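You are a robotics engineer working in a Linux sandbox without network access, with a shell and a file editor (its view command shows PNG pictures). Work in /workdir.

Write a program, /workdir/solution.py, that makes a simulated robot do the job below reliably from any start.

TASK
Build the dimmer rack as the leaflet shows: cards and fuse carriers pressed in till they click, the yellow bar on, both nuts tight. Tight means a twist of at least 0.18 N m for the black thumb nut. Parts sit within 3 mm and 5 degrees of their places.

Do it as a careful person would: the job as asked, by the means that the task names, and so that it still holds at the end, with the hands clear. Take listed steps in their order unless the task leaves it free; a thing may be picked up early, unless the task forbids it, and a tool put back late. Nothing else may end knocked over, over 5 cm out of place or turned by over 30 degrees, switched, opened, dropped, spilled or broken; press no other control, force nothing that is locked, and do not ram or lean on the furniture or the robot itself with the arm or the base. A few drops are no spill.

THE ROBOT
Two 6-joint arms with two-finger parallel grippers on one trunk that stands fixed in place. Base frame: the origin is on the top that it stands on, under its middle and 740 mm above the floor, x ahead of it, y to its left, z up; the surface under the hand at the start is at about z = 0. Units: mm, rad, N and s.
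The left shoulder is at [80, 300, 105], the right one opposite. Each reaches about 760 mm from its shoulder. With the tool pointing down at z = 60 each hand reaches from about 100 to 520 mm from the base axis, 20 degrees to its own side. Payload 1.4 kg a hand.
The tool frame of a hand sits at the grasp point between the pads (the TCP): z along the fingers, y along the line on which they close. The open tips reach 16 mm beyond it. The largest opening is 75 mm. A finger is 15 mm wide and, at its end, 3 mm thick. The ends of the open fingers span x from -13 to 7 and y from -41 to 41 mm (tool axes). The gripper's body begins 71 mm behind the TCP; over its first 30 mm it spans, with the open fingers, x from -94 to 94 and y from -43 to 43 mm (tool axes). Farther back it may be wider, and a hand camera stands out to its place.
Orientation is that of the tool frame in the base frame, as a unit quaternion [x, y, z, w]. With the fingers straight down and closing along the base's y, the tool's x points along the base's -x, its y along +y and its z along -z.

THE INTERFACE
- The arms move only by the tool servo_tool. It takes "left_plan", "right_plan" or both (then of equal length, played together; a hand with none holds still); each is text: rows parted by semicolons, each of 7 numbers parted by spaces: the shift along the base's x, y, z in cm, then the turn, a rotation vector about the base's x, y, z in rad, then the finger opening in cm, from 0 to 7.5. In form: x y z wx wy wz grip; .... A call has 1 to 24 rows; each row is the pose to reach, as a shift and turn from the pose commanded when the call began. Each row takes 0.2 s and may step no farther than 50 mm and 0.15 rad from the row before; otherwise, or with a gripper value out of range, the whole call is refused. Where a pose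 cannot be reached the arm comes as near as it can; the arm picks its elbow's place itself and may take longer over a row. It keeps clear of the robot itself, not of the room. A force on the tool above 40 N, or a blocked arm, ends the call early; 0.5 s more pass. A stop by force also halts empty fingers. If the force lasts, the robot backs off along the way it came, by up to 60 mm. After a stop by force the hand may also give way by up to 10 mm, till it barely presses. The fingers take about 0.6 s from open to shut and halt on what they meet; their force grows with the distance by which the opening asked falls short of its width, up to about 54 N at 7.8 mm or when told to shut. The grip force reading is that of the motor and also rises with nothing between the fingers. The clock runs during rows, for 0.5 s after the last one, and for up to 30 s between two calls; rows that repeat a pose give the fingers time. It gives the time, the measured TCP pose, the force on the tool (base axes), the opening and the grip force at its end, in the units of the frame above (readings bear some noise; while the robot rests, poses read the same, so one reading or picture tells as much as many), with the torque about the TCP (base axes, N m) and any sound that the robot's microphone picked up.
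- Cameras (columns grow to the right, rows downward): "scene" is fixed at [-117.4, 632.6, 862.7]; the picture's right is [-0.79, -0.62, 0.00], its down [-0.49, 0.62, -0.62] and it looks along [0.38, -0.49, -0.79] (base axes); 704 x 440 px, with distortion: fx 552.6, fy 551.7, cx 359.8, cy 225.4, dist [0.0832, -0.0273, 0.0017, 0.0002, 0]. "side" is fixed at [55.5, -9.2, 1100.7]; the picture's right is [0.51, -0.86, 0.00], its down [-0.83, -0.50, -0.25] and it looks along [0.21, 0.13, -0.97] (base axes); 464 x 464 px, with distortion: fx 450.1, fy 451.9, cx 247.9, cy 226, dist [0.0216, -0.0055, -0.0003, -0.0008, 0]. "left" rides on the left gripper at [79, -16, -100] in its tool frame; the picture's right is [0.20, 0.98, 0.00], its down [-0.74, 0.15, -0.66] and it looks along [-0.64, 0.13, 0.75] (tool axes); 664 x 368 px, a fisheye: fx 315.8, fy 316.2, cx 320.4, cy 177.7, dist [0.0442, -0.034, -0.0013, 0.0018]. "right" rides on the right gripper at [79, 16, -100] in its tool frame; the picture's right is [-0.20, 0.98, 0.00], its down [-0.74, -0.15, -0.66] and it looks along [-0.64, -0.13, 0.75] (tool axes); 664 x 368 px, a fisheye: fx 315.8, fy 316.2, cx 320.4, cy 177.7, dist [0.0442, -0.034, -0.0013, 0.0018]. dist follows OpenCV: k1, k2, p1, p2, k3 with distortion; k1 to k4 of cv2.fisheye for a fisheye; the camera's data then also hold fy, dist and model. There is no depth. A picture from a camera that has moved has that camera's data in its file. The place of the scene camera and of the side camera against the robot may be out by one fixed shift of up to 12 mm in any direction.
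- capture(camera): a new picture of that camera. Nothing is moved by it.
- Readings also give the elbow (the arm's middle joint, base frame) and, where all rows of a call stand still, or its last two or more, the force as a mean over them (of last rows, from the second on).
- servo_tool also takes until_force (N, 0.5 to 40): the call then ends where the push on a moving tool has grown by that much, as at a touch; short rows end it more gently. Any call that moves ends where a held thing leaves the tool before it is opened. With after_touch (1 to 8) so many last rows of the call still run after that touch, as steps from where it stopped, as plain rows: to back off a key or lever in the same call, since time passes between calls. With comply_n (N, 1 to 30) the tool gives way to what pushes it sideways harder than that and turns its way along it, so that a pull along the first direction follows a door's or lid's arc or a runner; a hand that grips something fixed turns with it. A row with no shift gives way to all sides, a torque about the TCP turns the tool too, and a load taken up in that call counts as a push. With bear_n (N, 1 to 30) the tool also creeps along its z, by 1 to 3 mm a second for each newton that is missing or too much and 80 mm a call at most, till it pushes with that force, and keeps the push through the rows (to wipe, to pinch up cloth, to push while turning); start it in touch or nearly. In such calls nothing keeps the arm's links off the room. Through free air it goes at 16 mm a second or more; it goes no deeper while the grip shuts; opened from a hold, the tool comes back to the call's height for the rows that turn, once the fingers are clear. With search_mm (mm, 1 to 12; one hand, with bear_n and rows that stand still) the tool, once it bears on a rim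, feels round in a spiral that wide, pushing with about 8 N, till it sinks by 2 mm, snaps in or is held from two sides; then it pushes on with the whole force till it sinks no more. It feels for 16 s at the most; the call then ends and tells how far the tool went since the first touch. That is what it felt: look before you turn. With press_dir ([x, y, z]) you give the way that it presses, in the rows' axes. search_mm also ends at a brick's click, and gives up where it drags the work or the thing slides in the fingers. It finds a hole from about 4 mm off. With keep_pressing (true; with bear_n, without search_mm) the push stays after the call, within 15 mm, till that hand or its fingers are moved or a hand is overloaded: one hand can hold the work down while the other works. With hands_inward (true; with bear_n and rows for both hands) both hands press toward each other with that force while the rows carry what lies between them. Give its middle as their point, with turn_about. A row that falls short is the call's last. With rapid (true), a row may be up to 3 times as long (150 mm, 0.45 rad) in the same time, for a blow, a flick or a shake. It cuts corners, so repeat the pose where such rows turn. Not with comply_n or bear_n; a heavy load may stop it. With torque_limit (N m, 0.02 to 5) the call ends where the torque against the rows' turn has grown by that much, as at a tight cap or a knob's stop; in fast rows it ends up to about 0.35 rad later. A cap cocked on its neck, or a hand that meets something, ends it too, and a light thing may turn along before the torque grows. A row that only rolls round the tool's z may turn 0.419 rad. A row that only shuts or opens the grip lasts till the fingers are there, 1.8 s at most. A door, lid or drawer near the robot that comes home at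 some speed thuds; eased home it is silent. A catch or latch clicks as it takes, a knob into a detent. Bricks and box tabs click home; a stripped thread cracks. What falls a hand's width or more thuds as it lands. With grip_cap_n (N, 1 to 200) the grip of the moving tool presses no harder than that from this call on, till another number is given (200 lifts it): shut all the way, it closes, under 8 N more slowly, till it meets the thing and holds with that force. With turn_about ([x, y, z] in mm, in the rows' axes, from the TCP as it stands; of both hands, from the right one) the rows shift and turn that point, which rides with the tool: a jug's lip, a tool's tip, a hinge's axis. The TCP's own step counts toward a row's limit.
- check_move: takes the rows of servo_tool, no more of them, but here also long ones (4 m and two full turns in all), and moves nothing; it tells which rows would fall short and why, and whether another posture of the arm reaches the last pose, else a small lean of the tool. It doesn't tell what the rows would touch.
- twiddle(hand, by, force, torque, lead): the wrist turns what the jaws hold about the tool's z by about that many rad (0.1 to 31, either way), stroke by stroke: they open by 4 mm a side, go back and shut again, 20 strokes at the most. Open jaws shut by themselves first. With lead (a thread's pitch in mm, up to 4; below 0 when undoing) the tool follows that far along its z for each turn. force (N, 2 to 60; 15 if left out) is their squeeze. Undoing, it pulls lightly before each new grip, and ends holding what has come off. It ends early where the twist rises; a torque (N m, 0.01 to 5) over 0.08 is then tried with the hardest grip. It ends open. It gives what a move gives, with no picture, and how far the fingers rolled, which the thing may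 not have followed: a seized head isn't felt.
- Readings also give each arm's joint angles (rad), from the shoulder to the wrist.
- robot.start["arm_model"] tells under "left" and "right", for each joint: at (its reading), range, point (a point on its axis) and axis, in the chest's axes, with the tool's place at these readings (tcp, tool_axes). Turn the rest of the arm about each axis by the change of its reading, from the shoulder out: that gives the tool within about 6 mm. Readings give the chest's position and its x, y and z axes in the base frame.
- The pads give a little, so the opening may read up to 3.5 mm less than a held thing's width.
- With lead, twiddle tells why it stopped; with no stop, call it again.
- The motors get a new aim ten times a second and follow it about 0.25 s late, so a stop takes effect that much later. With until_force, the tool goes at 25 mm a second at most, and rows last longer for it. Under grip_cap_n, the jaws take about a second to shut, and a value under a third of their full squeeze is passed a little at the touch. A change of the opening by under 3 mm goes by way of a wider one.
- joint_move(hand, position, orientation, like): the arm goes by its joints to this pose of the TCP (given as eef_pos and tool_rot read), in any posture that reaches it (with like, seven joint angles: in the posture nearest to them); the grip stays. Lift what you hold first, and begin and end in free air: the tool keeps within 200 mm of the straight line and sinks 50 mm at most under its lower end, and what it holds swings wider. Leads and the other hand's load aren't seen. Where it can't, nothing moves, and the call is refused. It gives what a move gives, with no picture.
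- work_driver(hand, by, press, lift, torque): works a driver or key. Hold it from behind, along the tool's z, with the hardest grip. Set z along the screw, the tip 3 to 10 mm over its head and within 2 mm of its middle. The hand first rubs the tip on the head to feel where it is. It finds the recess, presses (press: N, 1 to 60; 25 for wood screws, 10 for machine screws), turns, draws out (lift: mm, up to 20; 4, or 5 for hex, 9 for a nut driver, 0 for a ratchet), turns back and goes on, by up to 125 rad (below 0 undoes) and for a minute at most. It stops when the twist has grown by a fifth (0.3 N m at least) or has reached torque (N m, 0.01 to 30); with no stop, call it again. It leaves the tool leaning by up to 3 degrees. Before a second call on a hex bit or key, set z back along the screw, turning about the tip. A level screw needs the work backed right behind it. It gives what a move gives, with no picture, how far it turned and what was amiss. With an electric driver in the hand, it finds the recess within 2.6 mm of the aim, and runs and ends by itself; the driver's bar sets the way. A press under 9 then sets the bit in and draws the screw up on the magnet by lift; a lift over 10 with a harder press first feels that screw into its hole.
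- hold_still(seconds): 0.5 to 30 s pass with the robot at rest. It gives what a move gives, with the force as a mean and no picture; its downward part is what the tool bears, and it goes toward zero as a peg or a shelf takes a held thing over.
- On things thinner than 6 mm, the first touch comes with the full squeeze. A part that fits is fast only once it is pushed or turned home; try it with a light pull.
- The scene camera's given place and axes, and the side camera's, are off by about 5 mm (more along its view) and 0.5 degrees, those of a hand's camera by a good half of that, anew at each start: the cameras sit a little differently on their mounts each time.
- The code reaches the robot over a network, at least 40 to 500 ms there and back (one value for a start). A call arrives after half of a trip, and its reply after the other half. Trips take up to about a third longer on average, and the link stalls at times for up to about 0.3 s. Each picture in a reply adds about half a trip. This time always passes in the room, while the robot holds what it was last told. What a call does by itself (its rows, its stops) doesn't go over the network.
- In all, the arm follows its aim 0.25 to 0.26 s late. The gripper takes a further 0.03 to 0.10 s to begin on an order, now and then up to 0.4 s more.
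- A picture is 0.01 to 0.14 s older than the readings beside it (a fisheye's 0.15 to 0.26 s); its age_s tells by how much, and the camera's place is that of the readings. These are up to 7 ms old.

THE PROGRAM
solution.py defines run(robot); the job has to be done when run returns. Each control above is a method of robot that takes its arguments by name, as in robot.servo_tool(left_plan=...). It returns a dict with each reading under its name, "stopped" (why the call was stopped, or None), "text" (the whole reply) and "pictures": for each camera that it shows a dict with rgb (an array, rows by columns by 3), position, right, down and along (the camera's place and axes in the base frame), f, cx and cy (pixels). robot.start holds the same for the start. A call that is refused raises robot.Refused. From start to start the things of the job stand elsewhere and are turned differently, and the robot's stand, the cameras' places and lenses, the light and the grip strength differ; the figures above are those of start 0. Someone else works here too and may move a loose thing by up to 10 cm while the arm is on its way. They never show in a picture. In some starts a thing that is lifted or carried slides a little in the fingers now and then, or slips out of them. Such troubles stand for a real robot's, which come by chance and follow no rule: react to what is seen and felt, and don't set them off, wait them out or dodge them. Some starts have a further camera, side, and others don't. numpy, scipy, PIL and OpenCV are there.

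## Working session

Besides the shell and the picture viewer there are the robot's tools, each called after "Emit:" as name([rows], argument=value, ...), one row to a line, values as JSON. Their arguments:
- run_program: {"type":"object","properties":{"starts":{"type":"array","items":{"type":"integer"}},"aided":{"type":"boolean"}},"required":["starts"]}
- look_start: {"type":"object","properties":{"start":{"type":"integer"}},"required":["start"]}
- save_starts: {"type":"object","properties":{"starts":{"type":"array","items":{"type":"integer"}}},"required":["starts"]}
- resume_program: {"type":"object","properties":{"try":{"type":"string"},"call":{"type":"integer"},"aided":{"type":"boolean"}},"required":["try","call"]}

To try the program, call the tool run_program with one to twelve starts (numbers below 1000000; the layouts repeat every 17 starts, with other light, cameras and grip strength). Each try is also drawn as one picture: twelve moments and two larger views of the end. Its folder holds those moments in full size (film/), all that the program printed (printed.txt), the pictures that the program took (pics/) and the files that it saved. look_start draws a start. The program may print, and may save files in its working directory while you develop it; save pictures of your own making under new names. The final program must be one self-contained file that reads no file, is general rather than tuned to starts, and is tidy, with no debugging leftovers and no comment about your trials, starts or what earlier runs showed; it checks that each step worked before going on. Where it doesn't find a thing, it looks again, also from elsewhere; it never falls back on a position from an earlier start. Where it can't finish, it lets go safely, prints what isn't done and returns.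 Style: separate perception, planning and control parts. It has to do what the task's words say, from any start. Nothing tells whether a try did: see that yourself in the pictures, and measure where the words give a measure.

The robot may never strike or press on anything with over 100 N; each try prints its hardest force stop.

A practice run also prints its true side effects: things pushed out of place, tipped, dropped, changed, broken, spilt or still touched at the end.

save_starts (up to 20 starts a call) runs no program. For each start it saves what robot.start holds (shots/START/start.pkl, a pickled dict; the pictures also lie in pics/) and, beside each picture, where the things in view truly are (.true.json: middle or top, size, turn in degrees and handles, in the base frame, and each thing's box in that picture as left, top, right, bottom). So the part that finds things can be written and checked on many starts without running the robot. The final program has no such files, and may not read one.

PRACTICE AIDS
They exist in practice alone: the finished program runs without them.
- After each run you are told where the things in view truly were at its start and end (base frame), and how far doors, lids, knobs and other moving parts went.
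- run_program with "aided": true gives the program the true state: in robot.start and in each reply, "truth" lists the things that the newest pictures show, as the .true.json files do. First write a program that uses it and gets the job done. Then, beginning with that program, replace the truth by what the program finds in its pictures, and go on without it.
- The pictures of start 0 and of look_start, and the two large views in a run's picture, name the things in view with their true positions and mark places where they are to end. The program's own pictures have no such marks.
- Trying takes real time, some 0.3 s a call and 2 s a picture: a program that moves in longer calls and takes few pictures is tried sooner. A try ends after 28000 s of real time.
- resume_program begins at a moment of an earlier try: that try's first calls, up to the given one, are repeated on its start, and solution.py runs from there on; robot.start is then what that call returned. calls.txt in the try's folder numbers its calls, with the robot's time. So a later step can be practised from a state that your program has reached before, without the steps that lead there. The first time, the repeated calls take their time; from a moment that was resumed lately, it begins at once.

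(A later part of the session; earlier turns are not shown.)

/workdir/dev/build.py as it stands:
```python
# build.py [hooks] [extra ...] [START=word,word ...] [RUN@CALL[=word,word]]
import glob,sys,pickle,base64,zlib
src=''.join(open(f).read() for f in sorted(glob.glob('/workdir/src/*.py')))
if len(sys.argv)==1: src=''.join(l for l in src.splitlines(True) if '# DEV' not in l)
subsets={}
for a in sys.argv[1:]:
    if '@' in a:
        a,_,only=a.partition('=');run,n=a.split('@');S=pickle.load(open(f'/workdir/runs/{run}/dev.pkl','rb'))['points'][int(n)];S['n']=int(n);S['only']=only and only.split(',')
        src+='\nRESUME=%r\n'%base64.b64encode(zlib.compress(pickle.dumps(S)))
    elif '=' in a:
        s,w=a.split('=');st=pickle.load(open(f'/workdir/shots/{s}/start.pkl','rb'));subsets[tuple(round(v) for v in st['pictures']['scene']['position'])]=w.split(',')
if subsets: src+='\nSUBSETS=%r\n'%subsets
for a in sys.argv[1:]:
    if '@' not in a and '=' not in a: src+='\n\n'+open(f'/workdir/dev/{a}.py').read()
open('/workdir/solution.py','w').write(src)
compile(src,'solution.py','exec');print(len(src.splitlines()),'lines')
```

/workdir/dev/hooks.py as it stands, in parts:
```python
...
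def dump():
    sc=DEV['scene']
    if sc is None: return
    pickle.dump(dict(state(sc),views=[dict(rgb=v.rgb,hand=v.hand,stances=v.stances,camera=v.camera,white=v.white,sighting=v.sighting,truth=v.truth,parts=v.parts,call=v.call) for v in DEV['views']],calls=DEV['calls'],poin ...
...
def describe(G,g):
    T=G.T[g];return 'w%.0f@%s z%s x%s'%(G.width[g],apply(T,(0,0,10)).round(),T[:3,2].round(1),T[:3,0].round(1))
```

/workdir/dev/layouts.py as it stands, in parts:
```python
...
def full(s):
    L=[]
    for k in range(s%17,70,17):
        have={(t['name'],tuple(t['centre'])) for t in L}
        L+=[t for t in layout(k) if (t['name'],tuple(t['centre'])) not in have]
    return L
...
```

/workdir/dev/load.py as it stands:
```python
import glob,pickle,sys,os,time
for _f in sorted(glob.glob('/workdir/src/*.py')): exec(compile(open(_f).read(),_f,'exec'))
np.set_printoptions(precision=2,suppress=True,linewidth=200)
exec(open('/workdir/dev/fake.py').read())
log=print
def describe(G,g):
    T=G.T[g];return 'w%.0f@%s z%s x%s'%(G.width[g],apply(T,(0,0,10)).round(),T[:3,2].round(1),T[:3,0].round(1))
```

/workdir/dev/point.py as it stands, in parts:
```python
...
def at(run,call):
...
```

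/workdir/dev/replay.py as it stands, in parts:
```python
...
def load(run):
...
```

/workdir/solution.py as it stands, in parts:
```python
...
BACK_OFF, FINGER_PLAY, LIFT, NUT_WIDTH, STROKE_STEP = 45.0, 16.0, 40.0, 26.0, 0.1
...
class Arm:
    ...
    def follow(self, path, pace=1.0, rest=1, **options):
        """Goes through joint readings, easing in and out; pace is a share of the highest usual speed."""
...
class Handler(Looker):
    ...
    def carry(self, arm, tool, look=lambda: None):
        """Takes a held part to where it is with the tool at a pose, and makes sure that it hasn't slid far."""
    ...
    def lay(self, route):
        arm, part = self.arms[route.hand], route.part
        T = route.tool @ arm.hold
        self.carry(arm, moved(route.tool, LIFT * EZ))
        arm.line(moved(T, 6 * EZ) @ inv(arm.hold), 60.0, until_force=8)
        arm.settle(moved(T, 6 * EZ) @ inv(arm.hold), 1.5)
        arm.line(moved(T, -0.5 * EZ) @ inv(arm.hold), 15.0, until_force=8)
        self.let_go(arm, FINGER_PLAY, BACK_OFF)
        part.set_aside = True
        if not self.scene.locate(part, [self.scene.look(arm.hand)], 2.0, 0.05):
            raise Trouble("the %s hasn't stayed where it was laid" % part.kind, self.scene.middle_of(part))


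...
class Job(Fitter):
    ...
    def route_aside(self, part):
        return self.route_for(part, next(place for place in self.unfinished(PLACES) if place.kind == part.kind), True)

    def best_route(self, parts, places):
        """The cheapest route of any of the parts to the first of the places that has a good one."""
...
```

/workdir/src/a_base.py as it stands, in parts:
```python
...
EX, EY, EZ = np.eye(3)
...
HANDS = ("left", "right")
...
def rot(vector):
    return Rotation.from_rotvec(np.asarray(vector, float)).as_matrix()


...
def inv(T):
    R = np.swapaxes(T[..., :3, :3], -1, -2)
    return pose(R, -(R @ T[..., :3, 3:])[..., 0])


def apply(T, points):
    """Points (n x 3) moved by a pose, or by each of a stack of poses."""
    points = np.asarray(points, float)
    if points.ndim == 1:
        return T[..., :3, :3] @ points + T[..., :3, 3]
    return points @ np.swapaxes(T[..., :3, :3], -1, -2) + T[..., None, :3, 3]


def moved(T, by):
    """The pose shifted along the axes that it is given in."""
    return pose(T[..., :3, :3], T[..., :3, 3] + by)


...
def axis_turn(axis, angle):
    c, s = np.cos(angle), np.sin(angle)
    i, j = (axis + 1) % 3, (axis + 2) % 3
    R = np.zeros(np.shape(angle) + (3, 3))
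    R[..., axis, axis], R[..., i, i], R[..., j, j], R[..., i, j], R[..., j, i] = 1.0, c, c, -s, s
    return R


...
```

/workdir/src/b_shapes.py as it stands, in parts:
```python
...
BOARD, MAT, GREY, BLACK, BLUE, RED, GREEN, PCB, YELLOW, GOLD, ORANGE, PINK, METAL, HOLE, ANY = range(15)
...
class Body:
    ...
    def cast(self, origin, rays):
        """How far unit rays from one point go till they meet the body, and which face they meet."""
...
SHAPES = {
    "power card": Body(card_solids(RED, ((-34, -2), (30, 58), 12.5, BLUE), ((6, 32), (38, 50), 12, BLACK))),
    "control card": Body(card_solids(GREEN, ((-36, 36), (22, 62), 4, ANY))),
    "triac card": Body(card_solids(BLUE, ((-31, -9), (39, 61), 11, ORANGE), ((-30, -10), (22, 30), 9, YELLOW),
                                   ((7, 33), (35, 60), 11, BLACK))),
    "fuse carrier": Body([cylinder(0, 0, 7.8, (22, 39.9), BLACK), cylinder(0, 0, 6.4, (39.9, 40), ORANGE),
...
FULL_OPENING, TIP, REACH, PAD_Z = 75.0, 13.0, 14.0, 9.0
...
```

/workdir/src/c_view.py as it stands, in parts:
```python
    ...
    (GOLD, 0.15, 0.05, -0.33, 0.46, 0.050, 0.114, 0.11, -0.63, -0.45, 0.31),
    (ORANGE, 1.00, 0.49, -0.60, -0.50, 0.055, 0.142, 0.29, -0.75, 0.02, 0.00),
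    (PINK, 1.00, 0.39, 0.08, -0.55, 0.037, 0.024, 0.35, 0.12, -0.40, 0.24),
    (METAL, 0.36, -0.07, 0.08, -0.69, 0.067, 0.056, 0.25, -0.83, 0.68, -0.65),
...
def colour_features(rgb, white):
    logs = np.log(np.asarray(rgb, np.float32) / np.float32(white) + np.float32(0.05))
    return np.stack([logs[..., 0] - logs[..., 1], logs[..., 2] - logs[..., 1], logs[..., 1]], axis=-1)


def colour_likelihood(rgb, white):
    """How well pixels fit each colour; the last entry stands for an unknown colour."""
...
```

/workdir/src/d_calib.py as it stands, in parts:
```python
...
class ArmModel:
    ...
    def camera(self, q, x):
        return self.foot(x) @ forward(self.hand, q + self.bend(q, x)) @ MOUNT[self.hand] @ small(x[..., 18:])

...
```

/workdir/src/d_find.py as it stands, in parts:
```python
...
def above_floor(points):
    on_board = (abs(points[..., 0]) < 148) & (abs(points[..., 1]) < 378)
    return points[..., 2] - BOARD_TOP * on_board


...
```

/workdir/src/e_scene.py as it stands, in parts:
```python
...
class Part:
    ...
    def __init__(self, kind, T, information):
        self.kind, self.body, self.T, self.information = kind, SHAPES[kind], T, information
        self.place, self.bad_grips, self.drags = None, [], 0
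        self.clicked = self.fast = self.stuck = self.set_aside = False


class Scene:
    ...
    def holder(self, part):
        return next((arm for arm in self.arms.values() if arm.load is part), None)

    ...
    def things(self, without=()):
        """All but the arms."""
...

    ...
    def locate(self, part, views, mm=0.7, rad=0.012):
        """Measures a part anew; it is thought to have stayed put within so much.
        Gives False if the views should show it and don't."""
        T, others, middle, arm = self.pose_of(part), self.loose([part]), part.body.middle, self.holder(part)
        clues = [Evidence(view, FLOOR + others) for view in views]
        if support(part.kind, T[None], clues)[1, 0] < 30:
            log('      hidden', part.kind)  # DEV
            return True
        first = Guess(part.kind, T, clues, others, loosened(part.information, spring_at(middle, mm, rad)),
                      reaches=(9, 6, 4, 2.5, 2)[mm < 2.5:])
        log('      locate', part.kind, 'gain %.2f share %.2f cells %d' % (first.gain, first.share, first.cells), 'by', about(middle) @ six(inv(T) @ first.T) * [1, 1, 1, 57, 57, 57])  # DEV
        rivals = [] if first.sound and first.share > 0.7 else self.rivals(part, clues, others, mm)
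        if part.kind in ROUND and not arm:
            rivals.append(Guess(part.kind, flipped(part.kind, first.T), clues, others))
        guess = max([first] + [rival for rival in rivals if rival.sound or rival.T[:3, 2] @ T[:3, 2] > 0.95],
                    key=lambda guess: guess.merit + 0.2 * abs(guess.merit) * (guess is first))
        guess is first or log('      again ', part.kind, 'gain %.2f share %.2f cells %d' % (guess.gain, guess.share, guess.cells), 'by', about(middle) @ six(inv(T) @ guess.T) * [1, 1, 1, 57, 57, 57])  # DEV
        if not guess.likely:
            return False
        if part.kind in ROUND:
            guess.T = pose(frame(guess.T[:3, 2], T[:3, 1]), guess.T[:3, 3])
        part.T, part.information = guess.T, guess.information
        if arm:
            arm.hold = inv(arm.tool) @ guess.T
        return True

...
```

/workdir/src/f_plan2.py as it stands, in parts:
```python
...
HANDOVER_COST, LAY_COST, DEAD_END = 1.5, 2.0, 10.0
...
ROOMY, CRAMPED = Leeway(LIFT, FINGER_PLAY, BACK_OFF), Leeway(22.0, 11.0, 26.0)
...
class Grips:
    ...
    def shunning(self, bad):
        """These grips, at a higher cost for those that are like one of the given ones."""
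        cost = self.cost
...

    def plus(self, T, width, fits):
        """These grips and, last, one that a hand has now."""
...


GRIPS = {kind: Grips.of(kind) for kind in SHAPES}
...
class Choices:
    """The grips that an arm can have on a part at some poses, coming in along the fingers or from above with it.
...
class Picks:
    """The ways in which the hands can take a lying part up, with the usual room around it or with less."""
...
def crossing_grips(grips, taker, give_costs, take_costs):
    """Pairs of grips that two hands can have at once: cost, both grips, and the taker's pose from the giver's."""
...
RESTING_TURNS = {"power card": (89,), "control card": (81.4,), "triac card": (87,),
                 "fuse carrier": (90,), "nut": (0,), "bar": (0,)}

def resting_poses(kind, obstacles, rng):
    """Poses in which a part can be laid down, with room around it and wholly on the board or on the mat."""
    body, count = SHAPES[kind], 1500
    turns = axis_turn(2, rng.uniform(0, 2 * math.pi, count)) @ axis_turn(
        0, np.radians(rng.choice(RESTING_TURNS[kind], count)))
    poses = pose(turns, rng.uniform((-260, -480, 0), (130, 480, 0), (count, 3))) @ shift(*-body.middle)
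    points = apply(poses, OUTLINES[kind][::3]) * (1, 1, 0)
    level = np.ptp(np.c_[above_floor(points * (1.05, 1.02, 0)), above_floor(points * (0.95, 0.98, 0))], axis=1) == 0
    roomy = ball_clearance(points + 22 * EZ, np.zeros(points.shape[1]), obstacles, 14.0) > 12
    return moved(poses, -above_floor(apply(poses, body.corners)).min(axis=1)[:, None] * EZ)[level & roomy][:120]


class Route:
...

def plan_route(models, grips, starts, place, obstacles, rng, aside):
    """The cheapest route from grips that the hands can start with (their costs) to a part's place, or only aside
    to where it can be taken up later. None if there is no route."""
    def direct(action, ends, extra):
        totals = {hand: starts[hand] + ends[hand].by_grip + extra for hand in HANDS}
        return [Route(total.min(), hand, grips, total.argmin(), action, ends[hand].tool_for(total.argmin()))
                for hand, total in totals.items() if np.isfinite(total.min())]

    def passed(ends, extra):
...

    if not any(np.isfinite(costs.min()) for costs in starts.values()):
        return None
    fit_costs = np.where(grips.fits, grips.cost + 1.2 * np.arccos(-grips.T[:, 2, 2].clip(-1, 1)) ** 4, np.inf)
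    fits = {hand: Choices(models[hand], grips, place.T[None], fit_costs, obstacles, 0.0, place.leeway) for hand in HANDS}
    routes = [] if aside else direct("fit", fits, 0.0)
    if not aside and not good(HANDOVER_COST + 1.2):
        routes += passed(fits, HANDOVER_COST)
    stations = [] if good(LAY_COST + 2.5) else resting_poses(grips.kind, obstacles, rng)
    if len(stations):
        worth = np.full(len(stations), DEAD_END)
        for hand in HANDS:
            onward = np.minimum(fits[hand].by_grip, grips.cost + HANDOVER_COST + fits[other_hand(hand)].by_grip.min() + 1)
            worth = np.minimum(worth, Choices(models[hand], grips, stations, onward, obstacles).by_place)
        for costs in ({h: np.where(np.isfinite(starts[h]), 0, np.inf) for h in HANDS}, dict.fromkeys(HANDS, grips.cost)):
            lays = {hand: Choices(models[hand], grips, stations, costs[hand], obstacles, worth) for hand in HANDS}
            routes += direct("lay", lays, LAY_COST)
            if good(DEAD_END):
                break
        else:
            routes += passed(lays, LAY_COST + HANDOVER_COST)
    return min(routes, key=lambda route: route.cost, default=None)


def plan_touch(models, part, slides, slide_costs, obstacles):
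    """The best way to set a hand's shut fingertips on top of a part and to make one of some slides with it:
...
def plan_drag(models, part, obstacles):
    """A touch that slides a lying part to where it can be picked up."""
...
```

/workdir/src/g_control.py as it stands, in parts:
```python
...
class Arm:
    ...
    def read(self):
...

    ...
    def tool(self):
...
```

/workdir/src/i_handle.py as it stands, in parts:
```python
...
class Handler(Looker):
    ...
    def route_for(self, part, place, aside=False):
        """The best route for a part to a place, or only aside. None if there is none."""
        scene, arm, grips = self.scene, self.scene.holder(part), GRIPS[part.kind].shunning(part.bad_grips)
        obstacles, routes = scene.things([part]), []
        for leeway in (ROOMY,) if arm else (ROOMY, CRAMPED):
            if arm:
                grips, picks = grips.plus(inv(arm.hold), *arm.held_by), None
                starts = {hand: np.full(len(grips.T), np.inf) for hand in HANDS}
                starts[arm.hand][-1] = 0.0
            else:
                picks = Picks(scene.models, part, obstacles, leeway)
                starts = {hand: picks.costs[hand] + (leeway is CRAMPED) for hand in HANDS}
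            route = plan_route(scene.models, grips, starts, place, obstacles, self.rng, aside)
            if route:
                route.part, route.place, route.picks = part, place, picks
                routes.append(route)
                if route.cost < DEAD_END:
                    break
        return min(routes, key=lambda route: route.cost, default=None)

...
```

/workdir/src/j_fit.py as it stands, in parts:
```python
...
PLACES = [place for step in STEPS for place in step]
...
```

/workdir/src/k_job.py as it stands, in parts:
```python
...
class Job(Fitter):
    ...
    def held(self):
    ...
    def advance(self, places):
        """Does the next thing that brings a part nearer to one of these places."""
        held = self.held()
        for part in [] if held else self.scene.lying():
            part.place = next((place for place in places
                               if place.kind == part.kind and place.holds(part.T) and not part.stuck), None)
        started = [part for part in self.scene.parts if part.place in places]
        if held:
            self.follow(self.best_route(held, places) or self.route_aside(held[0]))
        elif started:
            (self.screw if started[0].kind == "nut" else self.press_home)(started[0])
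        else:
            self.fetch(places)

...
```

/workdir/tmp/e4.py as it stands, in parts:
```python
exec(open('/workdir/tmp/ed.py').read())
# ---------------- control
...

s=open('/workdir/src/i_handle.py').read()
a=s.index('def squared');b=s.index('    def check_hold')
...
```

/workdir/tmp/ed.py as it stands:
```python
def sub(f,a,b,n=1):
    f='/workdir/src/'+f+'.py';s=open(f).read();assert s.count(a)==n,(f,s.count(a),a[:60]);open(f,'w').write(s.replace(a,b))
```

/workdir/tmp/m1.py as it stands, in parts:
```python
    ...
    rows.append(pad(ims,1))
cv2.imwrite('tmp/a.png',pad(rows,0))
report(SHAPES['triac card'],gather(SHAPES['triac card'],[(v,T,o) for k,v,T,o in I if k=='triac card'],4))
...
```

```bash
cd /workdir; cat > tmp/l5.py <<'E'
exec(open('/workdir/dev/point.py').read())
job,sc,D=at('020_start4',390)
arm=sc.arms['left'];part=arm.load;print(arm.held_by,inv(arm.hold).round(2),arm.gap)
place=PLACES[5]
for k in range(3):
    t=time.time();r=job.route_for(part,place);print(r and (r.action,r.cost),time.time()-t)
grips=GRIPS[part.kind].plus(inv(arm.hold),*arm.held_by);obs=sc.things([part]);st=np.full(len(grips.T),np.inf);st[-1]=0
fit_costs = np.where(grips.fits, grips.cost + 1.2 * np.arccos(-grips.T[:, 2, 2].clip(-1, 1)) ** 4, np.inf)
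for h in HANDS:
    f=Choices(sc.models[h], grips, place.T[None], fit_costs, obs, 0.0, place.leeway);print(h,np.isfinite(f.by_grip).sum(),f.by_grip[-1])
print(len(crossing_grips(grips,'right',st,f.by_grip)),len(crossing_grips(grips,'right',st,grips.cost)))
S=resting_poses(part.kind,obs,sc.rng);print(len(S))
c=Choices(sc.models['left'],grips,S,st,obs);print(len(c.cost))
E
python3 tmp/l5.py
```

```text
(np.float64(16.0), np.True_) [[ 0.15  0.86  0.48 -4.44]
 [ 0.27 -0.5   0.82 -8.07]
 [ 0.95  0.01 -0.31 35.2 ]
 [ 0.    0.    0.    1.  ]] 14.5
None 2.703486919403076
None 2.7406692504882812
None 2.662639856338501
left 43 inf
right 40 inf
0 0
120
0
```

```bash
cd /workdir; cat > tmp/e5.py <<'E'
exec(open('/workdir/tmp/ed.py').read())
sub('f_plan2','''def resting_poses(kind, obstacles, rng):
    """Poses in which a part can be laid down, with room around it and wholly on the board or on the mat."""
    body, count = SHAPES[kind], 1500
    turns = axis_turn(2, rng.uniform(0, 2 * math.pi, count)) @ axis_turn(
        0, np.radians(rng.choice(RESTING_TURNS[kind], count)))
''','''def resting_poses(kind, obstacles, rng, drop):
    """Poses in which a part can be laid down, with room around it and wholly on the board or on the mat.
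    If it may drop by some mm, they are that much higher, and less level."""
    body, count = SHAPES[kind], 1500
    turns = rot(rng.normal(0, 0.04 * drop, (count, 3))) @ axis_turn(2, rng.uniform(0, 2 * math.pi, count)) @ axis_turn(
        0, np.radians(rng.choice(RESTING_TURNS[kind], count)))
''')
sub('f_plan2','''    return moved(poses, -above_floor(apply(poses, body.corners)).min(axis=1)[:, None] * EZ)[level & roomy][:120]''',
'''    return moved(poses, np.outer(drop - above_floor(apply(poses, body.corners)).min(axis=1), EZ))[level & roomy][:120]''')
sub('f_plan2','def plan_route(models, grips, starts, place, obstacles, rng, aside):','def plan_route(models, grips, starts, place, obstacles, rng, aside, drop):')
sub('f_plan2','resting_poses(grips.kind, obstacles, rng)','resting_poses(grips.kind, obstacles, rng, drop)')
sub('f_plan2','direct("lay", lays, LAY_COST)','direct("lay", lays, LAY_COST + drop / 4)')
sub('i_handle','''        """The best route for a part to a place, or only aside. None if there is none."""
        scene, arm, grips = self.scene, self.scene.holder(part), GRIPS[part.kind].shunning(part.bad_grips)
        obstacles, routes = scene.things([part]), []
        for leeway in (ROOMY,) if arm else (ROOMY, CRAMPED):
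            if arm:
                grips, picks = grips.plus(inv(arm.hold), *arm.held_by), None
                starts = {hand: np.full(len(grips.T), np.inf) for hand in HANDS}
                starts[arm.hand][-1] = 0.0
            else:
                picks = Picks(scene.models, part, obstacles, leeway)
                starts = {hand: picks.costs[hand] + (leeway is CRAMPED) for hand in HANDS}
            route = plan_route(scene.models, grips, starts, place, obstacles, self.rng, aside)
''','''        """The best route for a part to a place, or only aside; None if there is none. If need be, a lying part is
        taken up with little room, and a held one is let go a little above the bench."""
        scene, arm, grips = self.scene, self.scene.holder(part), GRIPS[part.kind].shunning(part.bad_grips)
        obstacles, routes, picks = scene.things([part]), [], None
        if arm:
            grips = grips.plus(inv(arm.hold), *arm.held_by)
            starts = {hand: np.full(len(grips.T), np.inf) for hand in HANDS}
            starts[arm.hand][-1] = 0.0
        for leeway, drop in ((None, 0), (None, 3), (None, 10)) if arm else ((ROOMY, 0), (CRAMPED, 0)):
            if leeway:
                picks = Picks(scene.models, part, obstacles, leeway)
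                starts = {hand: picks.costs[hand] + (leeway is CRAMPED) for hand in HANDS}
            route = plan_route(scene.models, grips, starts, place, obstacles, self.rng, aside, drop)
''')
E
python3 tmp/e5.py; sed -i 's/^S=resting_poses.*//; s/^c=Choices.*//' tmp/l5.py; python3 tmp/l5.py
cat > tmp/d1.py <<'E'
exec(open('/workdir/dev/point.py').read())
D=pickle.load(open('/workdir/runs/020_start11/dev.pkl','rb'));job,sc,D=at('020_start11',min(D['points']));print(min(D['points']))
part=[p for p in sc.parts if p.kind=='control card'][0];print(part.T)
t=time.time();print(job.route_for(part,PLACES[0]),time.time()-t)
t=time.time();d=plan_drag(sc.models,part,sc.things([part]));print(d,time.time()-t)
part.T=moved(part.T,d[2]);r=job.route_for(part,PLACES[0]);print(r.cost,r.action,r.hand,describe(r.grips,r.grip))
for run,call in(('020_start3',400),('020_start8',560)):
  job,sc,D=at(run,call)
  for p in sc.parts:
    if p.place:
        t=time.time();d=plan_touch(sc.models,p,np.zeros((1,3)),[0.],sc.things([p]));print(p.place.name,d and(d[0],d[1][:3,2],apply(d[1],REACH*EZ)),round(time.time()-t,1))
E
python3 tmp/d1.py
```

```text
(np.float64(16.0), np.True_) [[ 0.15  0.86  0.48 -4.44]
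 [ 0.27 -0.5   0.82 -8.07]
 [ 0.95  0.01 -0.31 35.2 ]
 [ 0.    0.    0.    1.  ]] 14.5
('lay', np.float64(5.2611078494053825)) 4.559927940368652
('lay', np.float64(4.846846031765131)) 4.236046552658081
('lay', np.float64(6.5052776701649675)) 4.2476701736450195
left 43 inf
right 40 inf
0 0
49
[[   0.41    0.14   -0.9  -184.53]
 [  -0.91    0.07   -0.4   -37.57]
 [   0.01    0.99    0.16    1.06]
 [   0.      0.      0.      1.  ]]
None 0.27654457092285156
('right', array([[  -0.94,    0.34,    0.  , -229.69],
       [   0.34,    0.94,    0.  ,  -57.55],
       [   0.  ,    0.  ,   -1.  ,   23.81],
       [   0.  ,    0.  ,    0.  ,    1.  ]]), array([13.89, 78.78,  0.  ])) 0.18060922622680664
4.065793077086807 pass left w2@[-43.  10.  79.] z[ 0.3 -1.   0. ] x[-1.  -0.3  0. ]
the power card in slot 1 ('left', array([ 0.15, -0.15, -0.98]), array([-24.,  60., 122.])) 0.2
the triac card in slot 2 ('left', array([ 0.15, -0.15, -0.98]), array([-24.,  30., 122.])) 0.2
the triac card in slot 4 ('left', array([ 0.15, -0.15, -0.98]), array([-24., -30., 122.])) 0.2
the control card in slot 3 ('left', array([ 0.15, -0.15, -0.98]), array([-24.,  -0., 122.])) 0.2
the triac card in slot 5 ('right', array([ 0.15,  0.15, -0.98]), array([-24., -60., 122.])) 0.2
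fuse carrier 2 ('left', array([ 0.15, -0.15, -0.98]), array([-112.,    0.,   70.])) 0.3
fuse carrier 1 ('left', array([ 0.,  0., -1.]), array([-112.,   50.,   70.])) 0.3
the control card in slot 3 ('left', array([ 0.15, -0.15, -0.98]), array([-24.,   0., 122.])) 0.2
the power card in slot 1 ('left', array([ 0.15, -0.15, -0.98]), array([-24.,  60., 122.])) 0.2
the triac card in slot 4 ('left', array([ 0.15, -0.15, -0.98]), array([-24., -30., 122.])) 0.2
the triac card in slot 5 ('left', array([ 0.15, -0.15, -0.98]), array([-24., -60., 122.])) 0.2
the bar ('left', array([ 0.15, -0.15, -0.98]), array([-68. ,   0. , 112.5])) 0.3
the triac card in slot 2 ('left', array([ 0.15, -0.15, -0.98]), array([-24.,  30., 122.])) 0.2
fuse carrier 3 ('left', array([ 0.,  0., -1.]), array([-112.,  -50.,   70.])) 0.3
fuse carrier 1 ('left', array([ 0.,  0., -1.]), array([-112.,   50.,   70.])) 0.3
fuse carrier 2 ('left', array([ 0.,  0., -1.]), array([-112.,    0.,   70.])) 0.3
```

```bash
cd /workdir; cat dev/relocate.py; nproc; cat tmp/v5.py
```

```text
# relocate.py RUN... : replays the doubtful measurements of a run with the present code
exec(open('/workdir/dev/replay.py').read())
import re
if os.environ.get('BLK'):
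    for b in list(FINGERS.values())+[PALM]: b.colours[:]=BLACK
out=[];log=lambda *a:out.append(a)
for run in sys.argv[1:]:
    sc,views,D=load(run);L=open(f'runs/{run}/dev.txt').read().splitlines();lastv=0;seen=set()
    for i,l in enumerate(L):
        m=re.search(r'c(\d+) v(\d+) .*again +(.*?) gain (\S+) share (\S+) cells (\d+) by \[(.*)\]',l)
        if not m or int(m[2]) in seen: continue
        n=int(m[2])-1;seen.add(n+1);kind=m[3];f=re.search(r'gain (\S+) share (\S+) cells (\d+)',L[i-1])
        vs=[views[n]];v=vs[0]
        for k in (1,2):
            u=views[n-k]
            if all(np.allclose(a[1],b[1],atol=.6) for a,b in zip(u.parts,v.parts)) and len(u.parts)==len(v.parts) and not any(' v%d '%(n-k+1) in x and ('locate' in x or 'hidden' in x) for x in L[max(0,i-40):i]): vs.insert(0,u)
            else: break
        for u in vs: u.camera=u.camera0
        sc.parts=[Part(k,T,spring_at(SHAPES[k].middle,1,.02)) for k,T in v.parts]
        for h,a in sc.arms.items(): a.load=None;a.raw=forward(h,v.stances[h][0]);a.gap=v.stances[h][1]
        cands=[p for p in sc.parts if p.kind==kind];held=None
        for h,a in sc.arms.items():
            for p in cands:
                if p.body.distance(apply(inv(p.T)@a.tool,PAD_Z*EZ)[None])[0]<3 and a.gap<46: held=a;part=p
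        if held: held.load=part;held.hold=inv(held.tool)@part.T;part.information=hold_information(held.hold,3,.1)
        else: part=min(cands,key=lambda p:np.linalg.norm(sc.middle_of(p)-sc.arms[v.hand].tool[:3,3]))
        T0=part.T.copy();out.clear()
        args=(.2,.003) if held and v.hand==held.hand else (3,.04) if held else (1,.02)
        ok=sc.locate(part,vs,*args);old=np.array(m[7].split(),float)
        if not out or 'hidden' in out[0][0]: continue
        by=about(part.body.middle)@six(inv(T0)@sc.pose_of(part))*[1,1,1,57,57,57]
        sz=lambda b:'%4.1f/%3.0f'%(np.linalg.norm(b[:3]),np.linalg.norm(b[3:5] if kind in ROUND else b[3:]))
        if max(np.linalg.norm(old[:3]),np.linalg.norm(by[:3]))<3 and ok and float(m[4])>.4 and float(m[5])>.35: continue
        print(run[9:],'v%d'%n,len(vs),kind[:5],('held' if v.hand==held.hand else 'pass') if held else 'lies','first',f and f[1],f and f[2],'old',m[4],m[5],sz(old),'| new',ok,' '.join(o[2][5:-10].replace('share ','') for o in out),sz(by))
2
exec(open('/workdir/dev/replay.py').read())
# v5.py WORD HALF RUN:view,view ...   crops round the nearest part of a kind, plain and with outline
ims=[];word=sys.argv[1];half=int(sys.argv[2])
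for a in sys.argv[3:]:
    run,nums=a.split(':');sc,views,D=load(run)
    for n in map(int,nums.split(',')):
        v=views[n];v.camera=v.camera0;after=views[min(n+1,len(views)-1)]
        tool=sc.models[v.hand].tool(v.stances[v.hand][0])
        k=min((k for k in range(len(v.parts)) if word in v.parts[k][0]),key=lambda k:np.linalg.norm(apply(v.parts[k][1],SHAPES[v.parts[k][0]].middle)-tool[:3,3]))
        th=[(SHAPES[a],T) for a,T in v.parts];s=150/half
        c=v.lens.project(apply(inv(v.camera),apply(th[k][1],th[k][0].middle)))
        for t in ([],[th[k]]):
            im=draw(v,t,[x for j,x in enumerate(th) if j!=k],sc=s,gamma=.8,flip=False)
            im=cv2.getRectSubPix(im,(300,300),tuple(float(x) for x in (c+.5)*s))[::-1,::-1].copy();cv2.putText(im,'%s %d %s'%(run[9:],n,v.hand),(5,20),0,.6,(0,255,255),2);ims.append(im)
sheet(ims,6)
```

```bash
cd /workdir; cat > tmp/col.py <<'E'
exec(open('/workdir/dev/replay.py').read())
rows={ORANGE:[],BLACK:[],METAL:[]}
for run in sorted(glob.glob('runs/020_*')):
    sc,views,D=load(run[5:])
    for n,v in enumerate(views[:-1]):
        if v.white is None: continue
        v.camera=v.camera0;tool=sc.models[v.hand].tool(v.stances[v.hand][0])
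        fs=[T for k,T in v.parts if k=='fuse carrier' and np.linalg.norm(apply(T,(0,0,25))-tool[:3,3])<70]
        if not fs or abs(v.stances[v.hand][1]-14.5)>1.5: continue
        rays=v.lens.cell_rays.reshape(-1,3)@v.camera[:3,:3].T
        c=cast([(SHAPES['fuse carrier'],fs[0])]+v.robot_parts[:3],v.camera[:3,3],rays)[1].reshape(v.lens.cell_used.shape)
        rgb=cv2.resize(v.rgb,c.shape[::-1],interpolation=cv2.INTER_AREA);f=colour_features(rgb,v.white);L=colour_likelihood(rgb,v.white)
        for k in rows:
            m=ndimage.binary_erosion(c==k,iterations=2 if k!=METAL else 1)
            if m.sum()>8: rows[k].append((*np.median(f[m],0),np.median(np.log(L[m][:,k]/L[m][:,ANY])),int(run.split('start')[1])))
pickle.dump(rows,open('tmp/col.pkl','wb'))
import matplotlib;matplotlib.use('Agg');import matplotlib.pyplot as P
fig,ax=P.subplots(3,2,figsize=(11,10))
for a,(k,r) in zip(ax,rows.items()):
    r=np.array(r)
    for j in(0,1): s=a[j].scatter(r[:,2],r[:,j],c=r[:,3].clip(-3,3),cmap='jet',vmin=-3,vmax=3,s=12);a[j].set_title('%d f%d'%(k,j));a[j].grid()
P.colorbar(s);P.tight_layout();P.savefig('tmp/a.png',dpi=90)
E
python3 tmp/col.py
```

```text
Traceback (most recent call last):
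  File "/workdir/tmp/col.py", line 17, in <module>
    import matplotlib;matplotlib.use('Agg');import matplotlib.pyplot as P
    ^^^^^^^^^^^^^^^^^
ModuleNotFoundError: No module named 'matplotlib'
```

View /workdir/tmp/a.png

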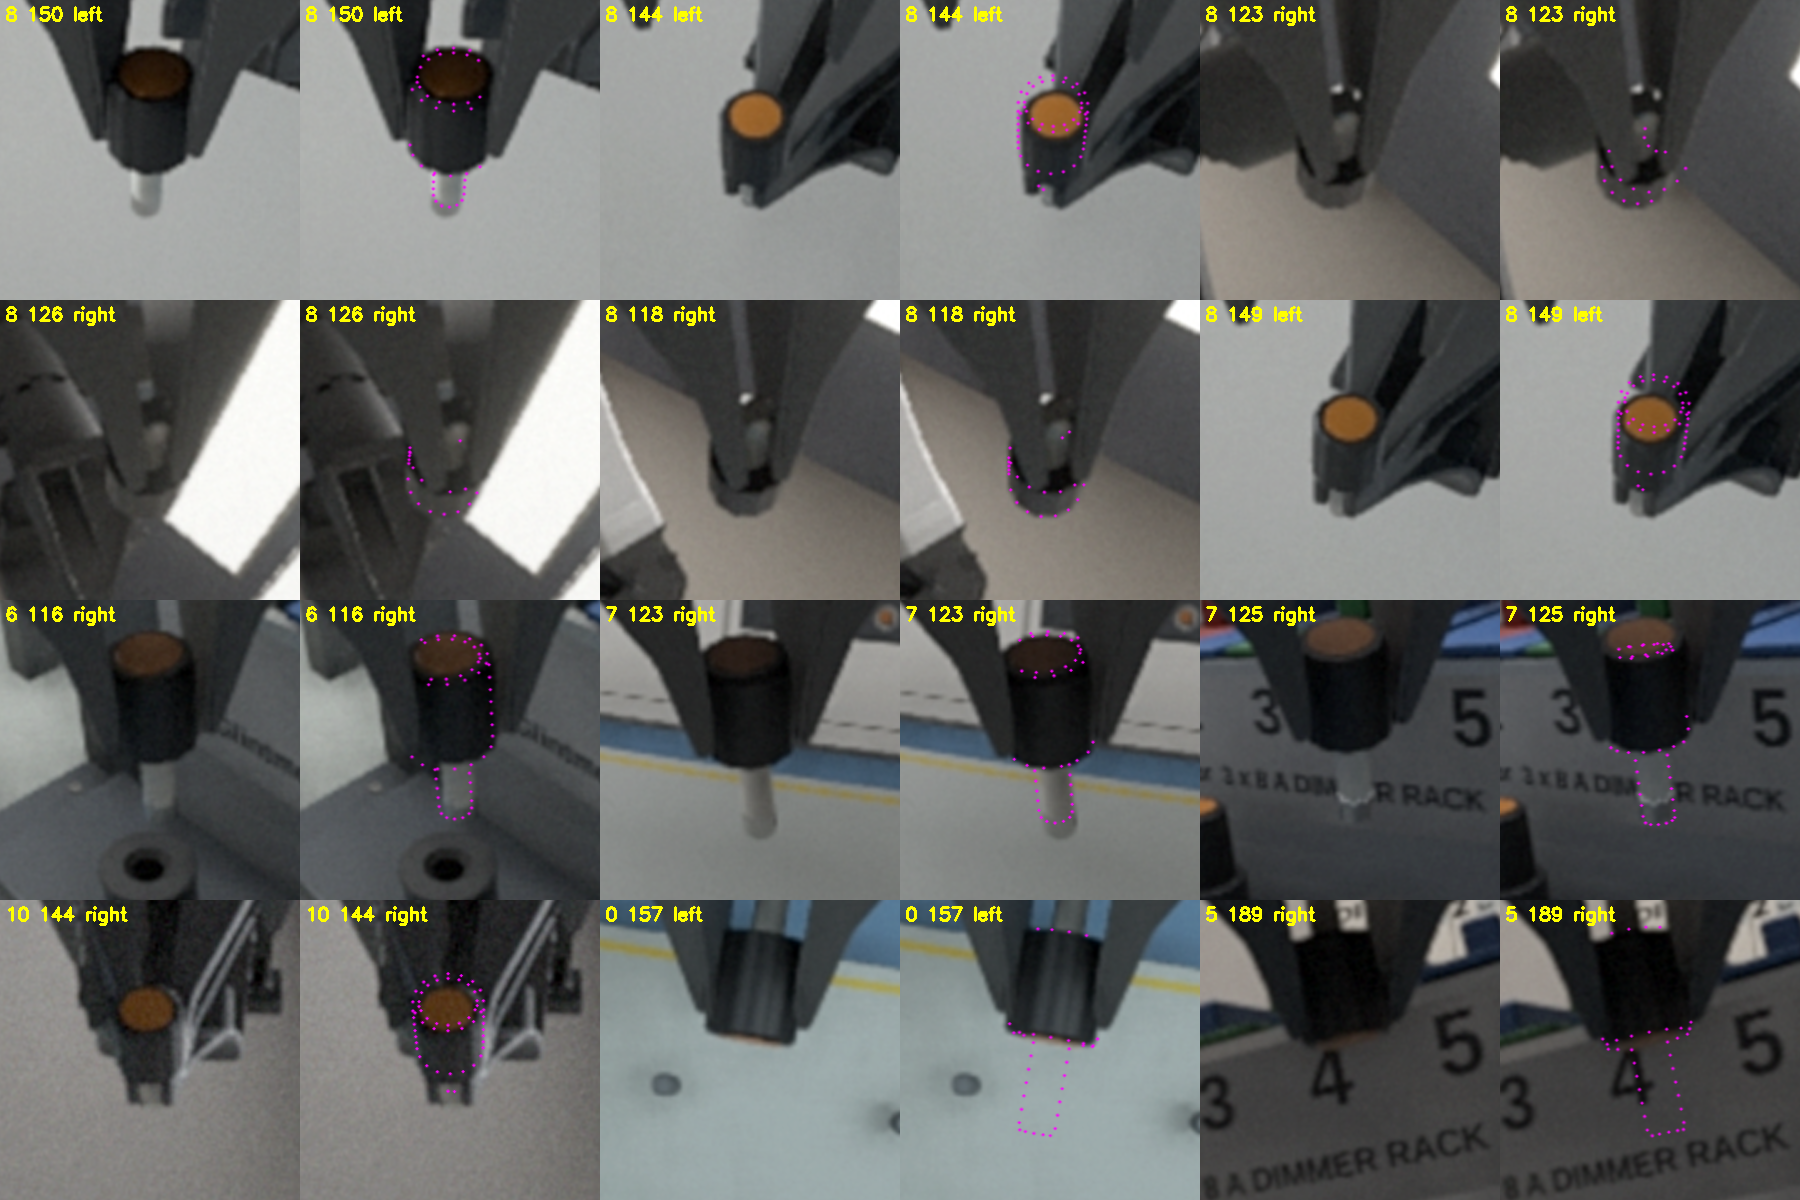

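```bash
cd /workdir; python3 - <<'E'
import pickle,numpy as np
np.set_printoptions(precision=2,suppress=True,linewidth=200)
R=pickle.load(open('tmp/col.pkl','rb'))
for k,r in R.items():
    r=np.array(r);print(k,len(r))
    for lo in np.arange(-3,0.5,.3):
        s=r[(r[:,2]>=lo)&(r[:,2]<lo+.3)]
        if len(s): print('  %.1f n%d'%(lo,len(s)),'mean',s[:,:4].mean(0),'sd',s[:,:2].std(0),'min odds %.1f'%s[:,3].min())
E
```

```text
10 120
  -2.4 n1 mean [ 0.44 -0.36 -2.11 -0.65] sd [0. 0.] min odds -0.7
  -2.1 n9 mean [ 0.42 -0.34 -1.87  0.24] sd [0.04 0.1 ] min odds -0.2
  -1.8 n42 mean [ 0.41 -0.37 -1.63  1.21] sd [0.05 0.13] min odds 0.0
  -1.5 n41 mean [ 0.39 -0.36 -1.32  2.21] sd [0.07 0.21] min odds 0.9
  -1.2 n12 mean [ 0.44 -0.5  -1.13  3.1 ] sd [0.08 0.27] min odds 1.9
  -0.9 n6 mean [ 0.54 -0.78 -0.74  4.33] sd [0.01 0.09] min odds 4.2
  -0.6 n9 mean [ 0.53 -0.72 -0.46  4.47] sd [0.02 0.09] min odds 4.4
3 136
  -2.7 n2 mean [-0.08  0.09 -2.47  1.38] sd [0.   0.06] min odds 1.3
  -2.4 n69 mean [-0.07  0.08 -2.23  1.63] sd [0.02 0.03] min odds 1.5
  -2.1 n38 mean [-0.05  0.08 -1.94  1.76] sd [0.05 0.04] min odds 1.5
  -1.8 n22 mean [-0.03  0.06 -1.71  1.86] sd [0.04 0.03] min odds 1.0
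  -1.5 n5 mean [-0.03  0.06 -1.42  1.73] sd [0.02 0.02] min odds 1.1
12 129
  -2.7 n3 mean [-0.01  0.08 -2.45 -3.94] sd [0.02 0.04] min odds -4.4
  -2.4 n3 mean [-0.07  0.13 -2.3  -4.24] sd [0.   0.03] min odds -4.3
  -2.1 n5 mean [-0.04  0.05 -1.89 -3.91] sd [0.02 0.02] min odds -4.1
  -1.5 n1 mean [ 0.01  0.04 -1.32 -3.74] sd [0. 0.] min odds -3.7
  -1.2 n5 mean [-0.04  0.07 -0.99 -0.46] sd [0.09 0.13] min odds -2.4
  -0.9 n58 mean [ 0.    0.02 -0.74  1.16] sd [0.01 0.02] min odds -1.0
  -0.6 n31 mean [ 0.02 -0.   -0.44  2.14] sd [0.01 0.02] min odds 1.3
  -0.3 n21 mean [ 0.02  0.   -0.22  1.43] sd [0.01 0.02] min odds 0.8
  -0.0 n2 mean [0.01 0.01 0.12 0.52] sd [0.02 0.01] min odds -0.1
```

```bash
cd /workdir; (python3 dev/relocate.py 020_start0 020_start5 020_start6 020_start8 > tmp/r1.txt 2>&1 &) ; sleep 20; python3 - <<'E'
exec(open('/workdir/tmp/ed.py').read())
sub('c_view','''    (ORANGE, 1.00, 0.49, -0.60, -0.50, 0.055, 0.142, 0.29, -0.75, 0.02, 0.00),
''','''    (ORANGE, 0.80, 0.49, -0.60, -0.50, 0.055, 0.142, 0.29, -0.75, 0.02, 0.00),
    (ORANGE, 0.20, 0.41, -0.37, -1.50, 0.065, 0.170, 0.28, -0.60, 0.00, 0.00),
''')
E
python3 dev/relocate.py 020_start0 020_start5 020_start6 020_start8 > tmp/r2.txt 2>&1; sleep 5; grep fuse tmp/r1.txt | sed 's/first.*| new//' > tmp/f1.txt;  grep fuse tmp/r2.txt | sed 's/first.*| new//' > tmp/f2.txt; paste tmp/f1.txt tmp/f2.txt | expand -t 62 | cut -c1-130
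```

```text
0 v151 3 fuse  lies  False -1.64 0.20  0.0/  0                0 v151 3 fuse  lies  False -1.65 0.20  0.0/  0
0 v155 3 fuse  lies  True 0.81 0.35  1.8/  1                  0 v155 3 fuse  lies  True 0.81 0.36  1.8/  1
0 v156 1 fuse  lies  True 1.15 0.59 2.01 0.82 89.1/179        0 v156 1 fuse  lies  True 1.15 0.59 2.01 0.83 89.1/179
0 v157 1 fuse  held  True 0.94 0.43 2.04 0.78 86.7/178        0 v157 1 fuse  held  True 0.94 0.43 2.03 0.79 85.6/178
5 v182 1 fuse  held  False 1.84 0.23  0.0/  0                 5 v182 1 fuse  held  False 1.82 0.22  0.0/  0
5 v184 2 fuse  pass  False 1.16 0.29 1.42 0.29  0.0/  0       5 v184 2 fuse  pass  False 1.17 0.29  0.0/  0
5 v187 3 fuse  pass  False 1.32 0.29  0.0/  0                 5 v187 3 fuse  pass  False 1.32 0.31  0.0/  0
5 v189 1 fuse  held  False 0.07 0.36  0.0/  0                 5 v189 1 fuse  held  False 0.10 0.39  0.0/  0
6 v116 2 fuse  held  False 0.19 0.43  0.0/  0                 6 v116 2 fuse  held  False 0.20 0.43  0.0/  0
6 v118 2 fuse  lies  True -0.07 0.29 1.04 0.71 17.3/  8       6 v118 2 fuse  lies  True -0.06 0.29 1.05 0.74 17.4/  9
8 v88 1 fuse  lies  False -2.32 0.24  0.0/  0                 6 v138 1 fuse  held  True 1.47 0.65  3.2/  4
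8 v91 3 fuse  lies  True 2.18 0.85  0.3/  0                   8 v88 1 fuse  lies  False -2.30 0.26  0.0/  0
8 v118 1 fuse  held  True 0.93 0.6 1.09 0.75  7.0/ 17         8 v91 3 fuse  lies  True 2.18 0.83  0.3/  0
8 v119 1 fuse  pass  True 0.59 0.70  3.8/  1                  8 v118 1 fuse  held  True 0.93 0.6 1.16 0.75  7.4/ 16
8 v122 3 fuse  lies  False 0.14 0.20  0.0/  0                 8 v119 1 fuse  pass  True 0.60 0.67  4.5/  1
8 v123 1 fuse  held  True 0.83 0.4  1.2/  1                   8 v122 3 fuse  lies  False 0.13 0.21  0.0/  0
8 v126 1 fuse  held  True 1.25 0.4  0.7/  1                   8 v123 1 fuse  held  True 0.83 0.4  1.2/  1
8 v130 1 fuse  held  True 1.31 0.62  1.3/  2                  8 v126 1 fuse  held  True 1.25 0.4  0.7/  1
8 v132 2 fuse  held  True 0.64 0.64  6.4/  4                  8 v130 1 fuse  held  True 1.25 0.65  1.0/  0
8 v144 1 fuse  pass  True 0.52 0.55  4.4/  2                  8 v132 2 fuse  held  True 0.64 0.66  6.4/  4
8 v149 1 fuse  pass  True 0.61 0.59  4.6/  1                  8 v144 1 fuse  pass  True 0.50 0.47 0.61 0.49  3.6/  4
8 v150 1 fuse  held  False 0.37 0.59  0.0/  0                 8 v149 1 fuse  pass  True 0.70 0.56  4.0/  0
8 v152 2 fuse  pass  True 1.62 0.57  4.2/  1                  8 v150 1 fuse  held  True 0.74 0.62  0.4/  0
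8 v154 2 fuse  held  True 0.62 0.74  3.2/  0                  8 v152 2 fuse  pass  True 1.58 0.64  4.6/  0
                                                              8 v154 2 fuse  held  True 0.56 0.77  3.2/  1
```

```bash
cd /workdir; python3 - <<'E'
exec(open('/workdir/tmp/ed.py').read())
sub('e_scene','self.clicked = self.fast = self.stuck = self.set_aside = False','self.unsure = self.clicked = self.fast = self.stuck = self.set_aside = False')
sub('e_scene','''        if not guess.likely:
            return False
''','''        part.unsure = not guess.likely
        if part.unsure:
            return False
''')
sub('i_handle','''        self.carry(arm, moved(route.tool, LIFT * EZ))
''','''        (self.travel_to if part.unsure else self.carry)(arm, moved(route.tool, LIFT * EZ))
''')
sub('k_job','''self.follow(self.best_route(held, places) or self.route_aside(held[0]))''','''self.follow(not held[0].unsure and self.best_route(held, places) or self.route_aside(held[0]))''')
E
python3 dev/build.py hooks; python3 -m pyflakes solution.py 2>&1 | head
```

```text
2668 lines
python3.13: No module named pyflakes
```

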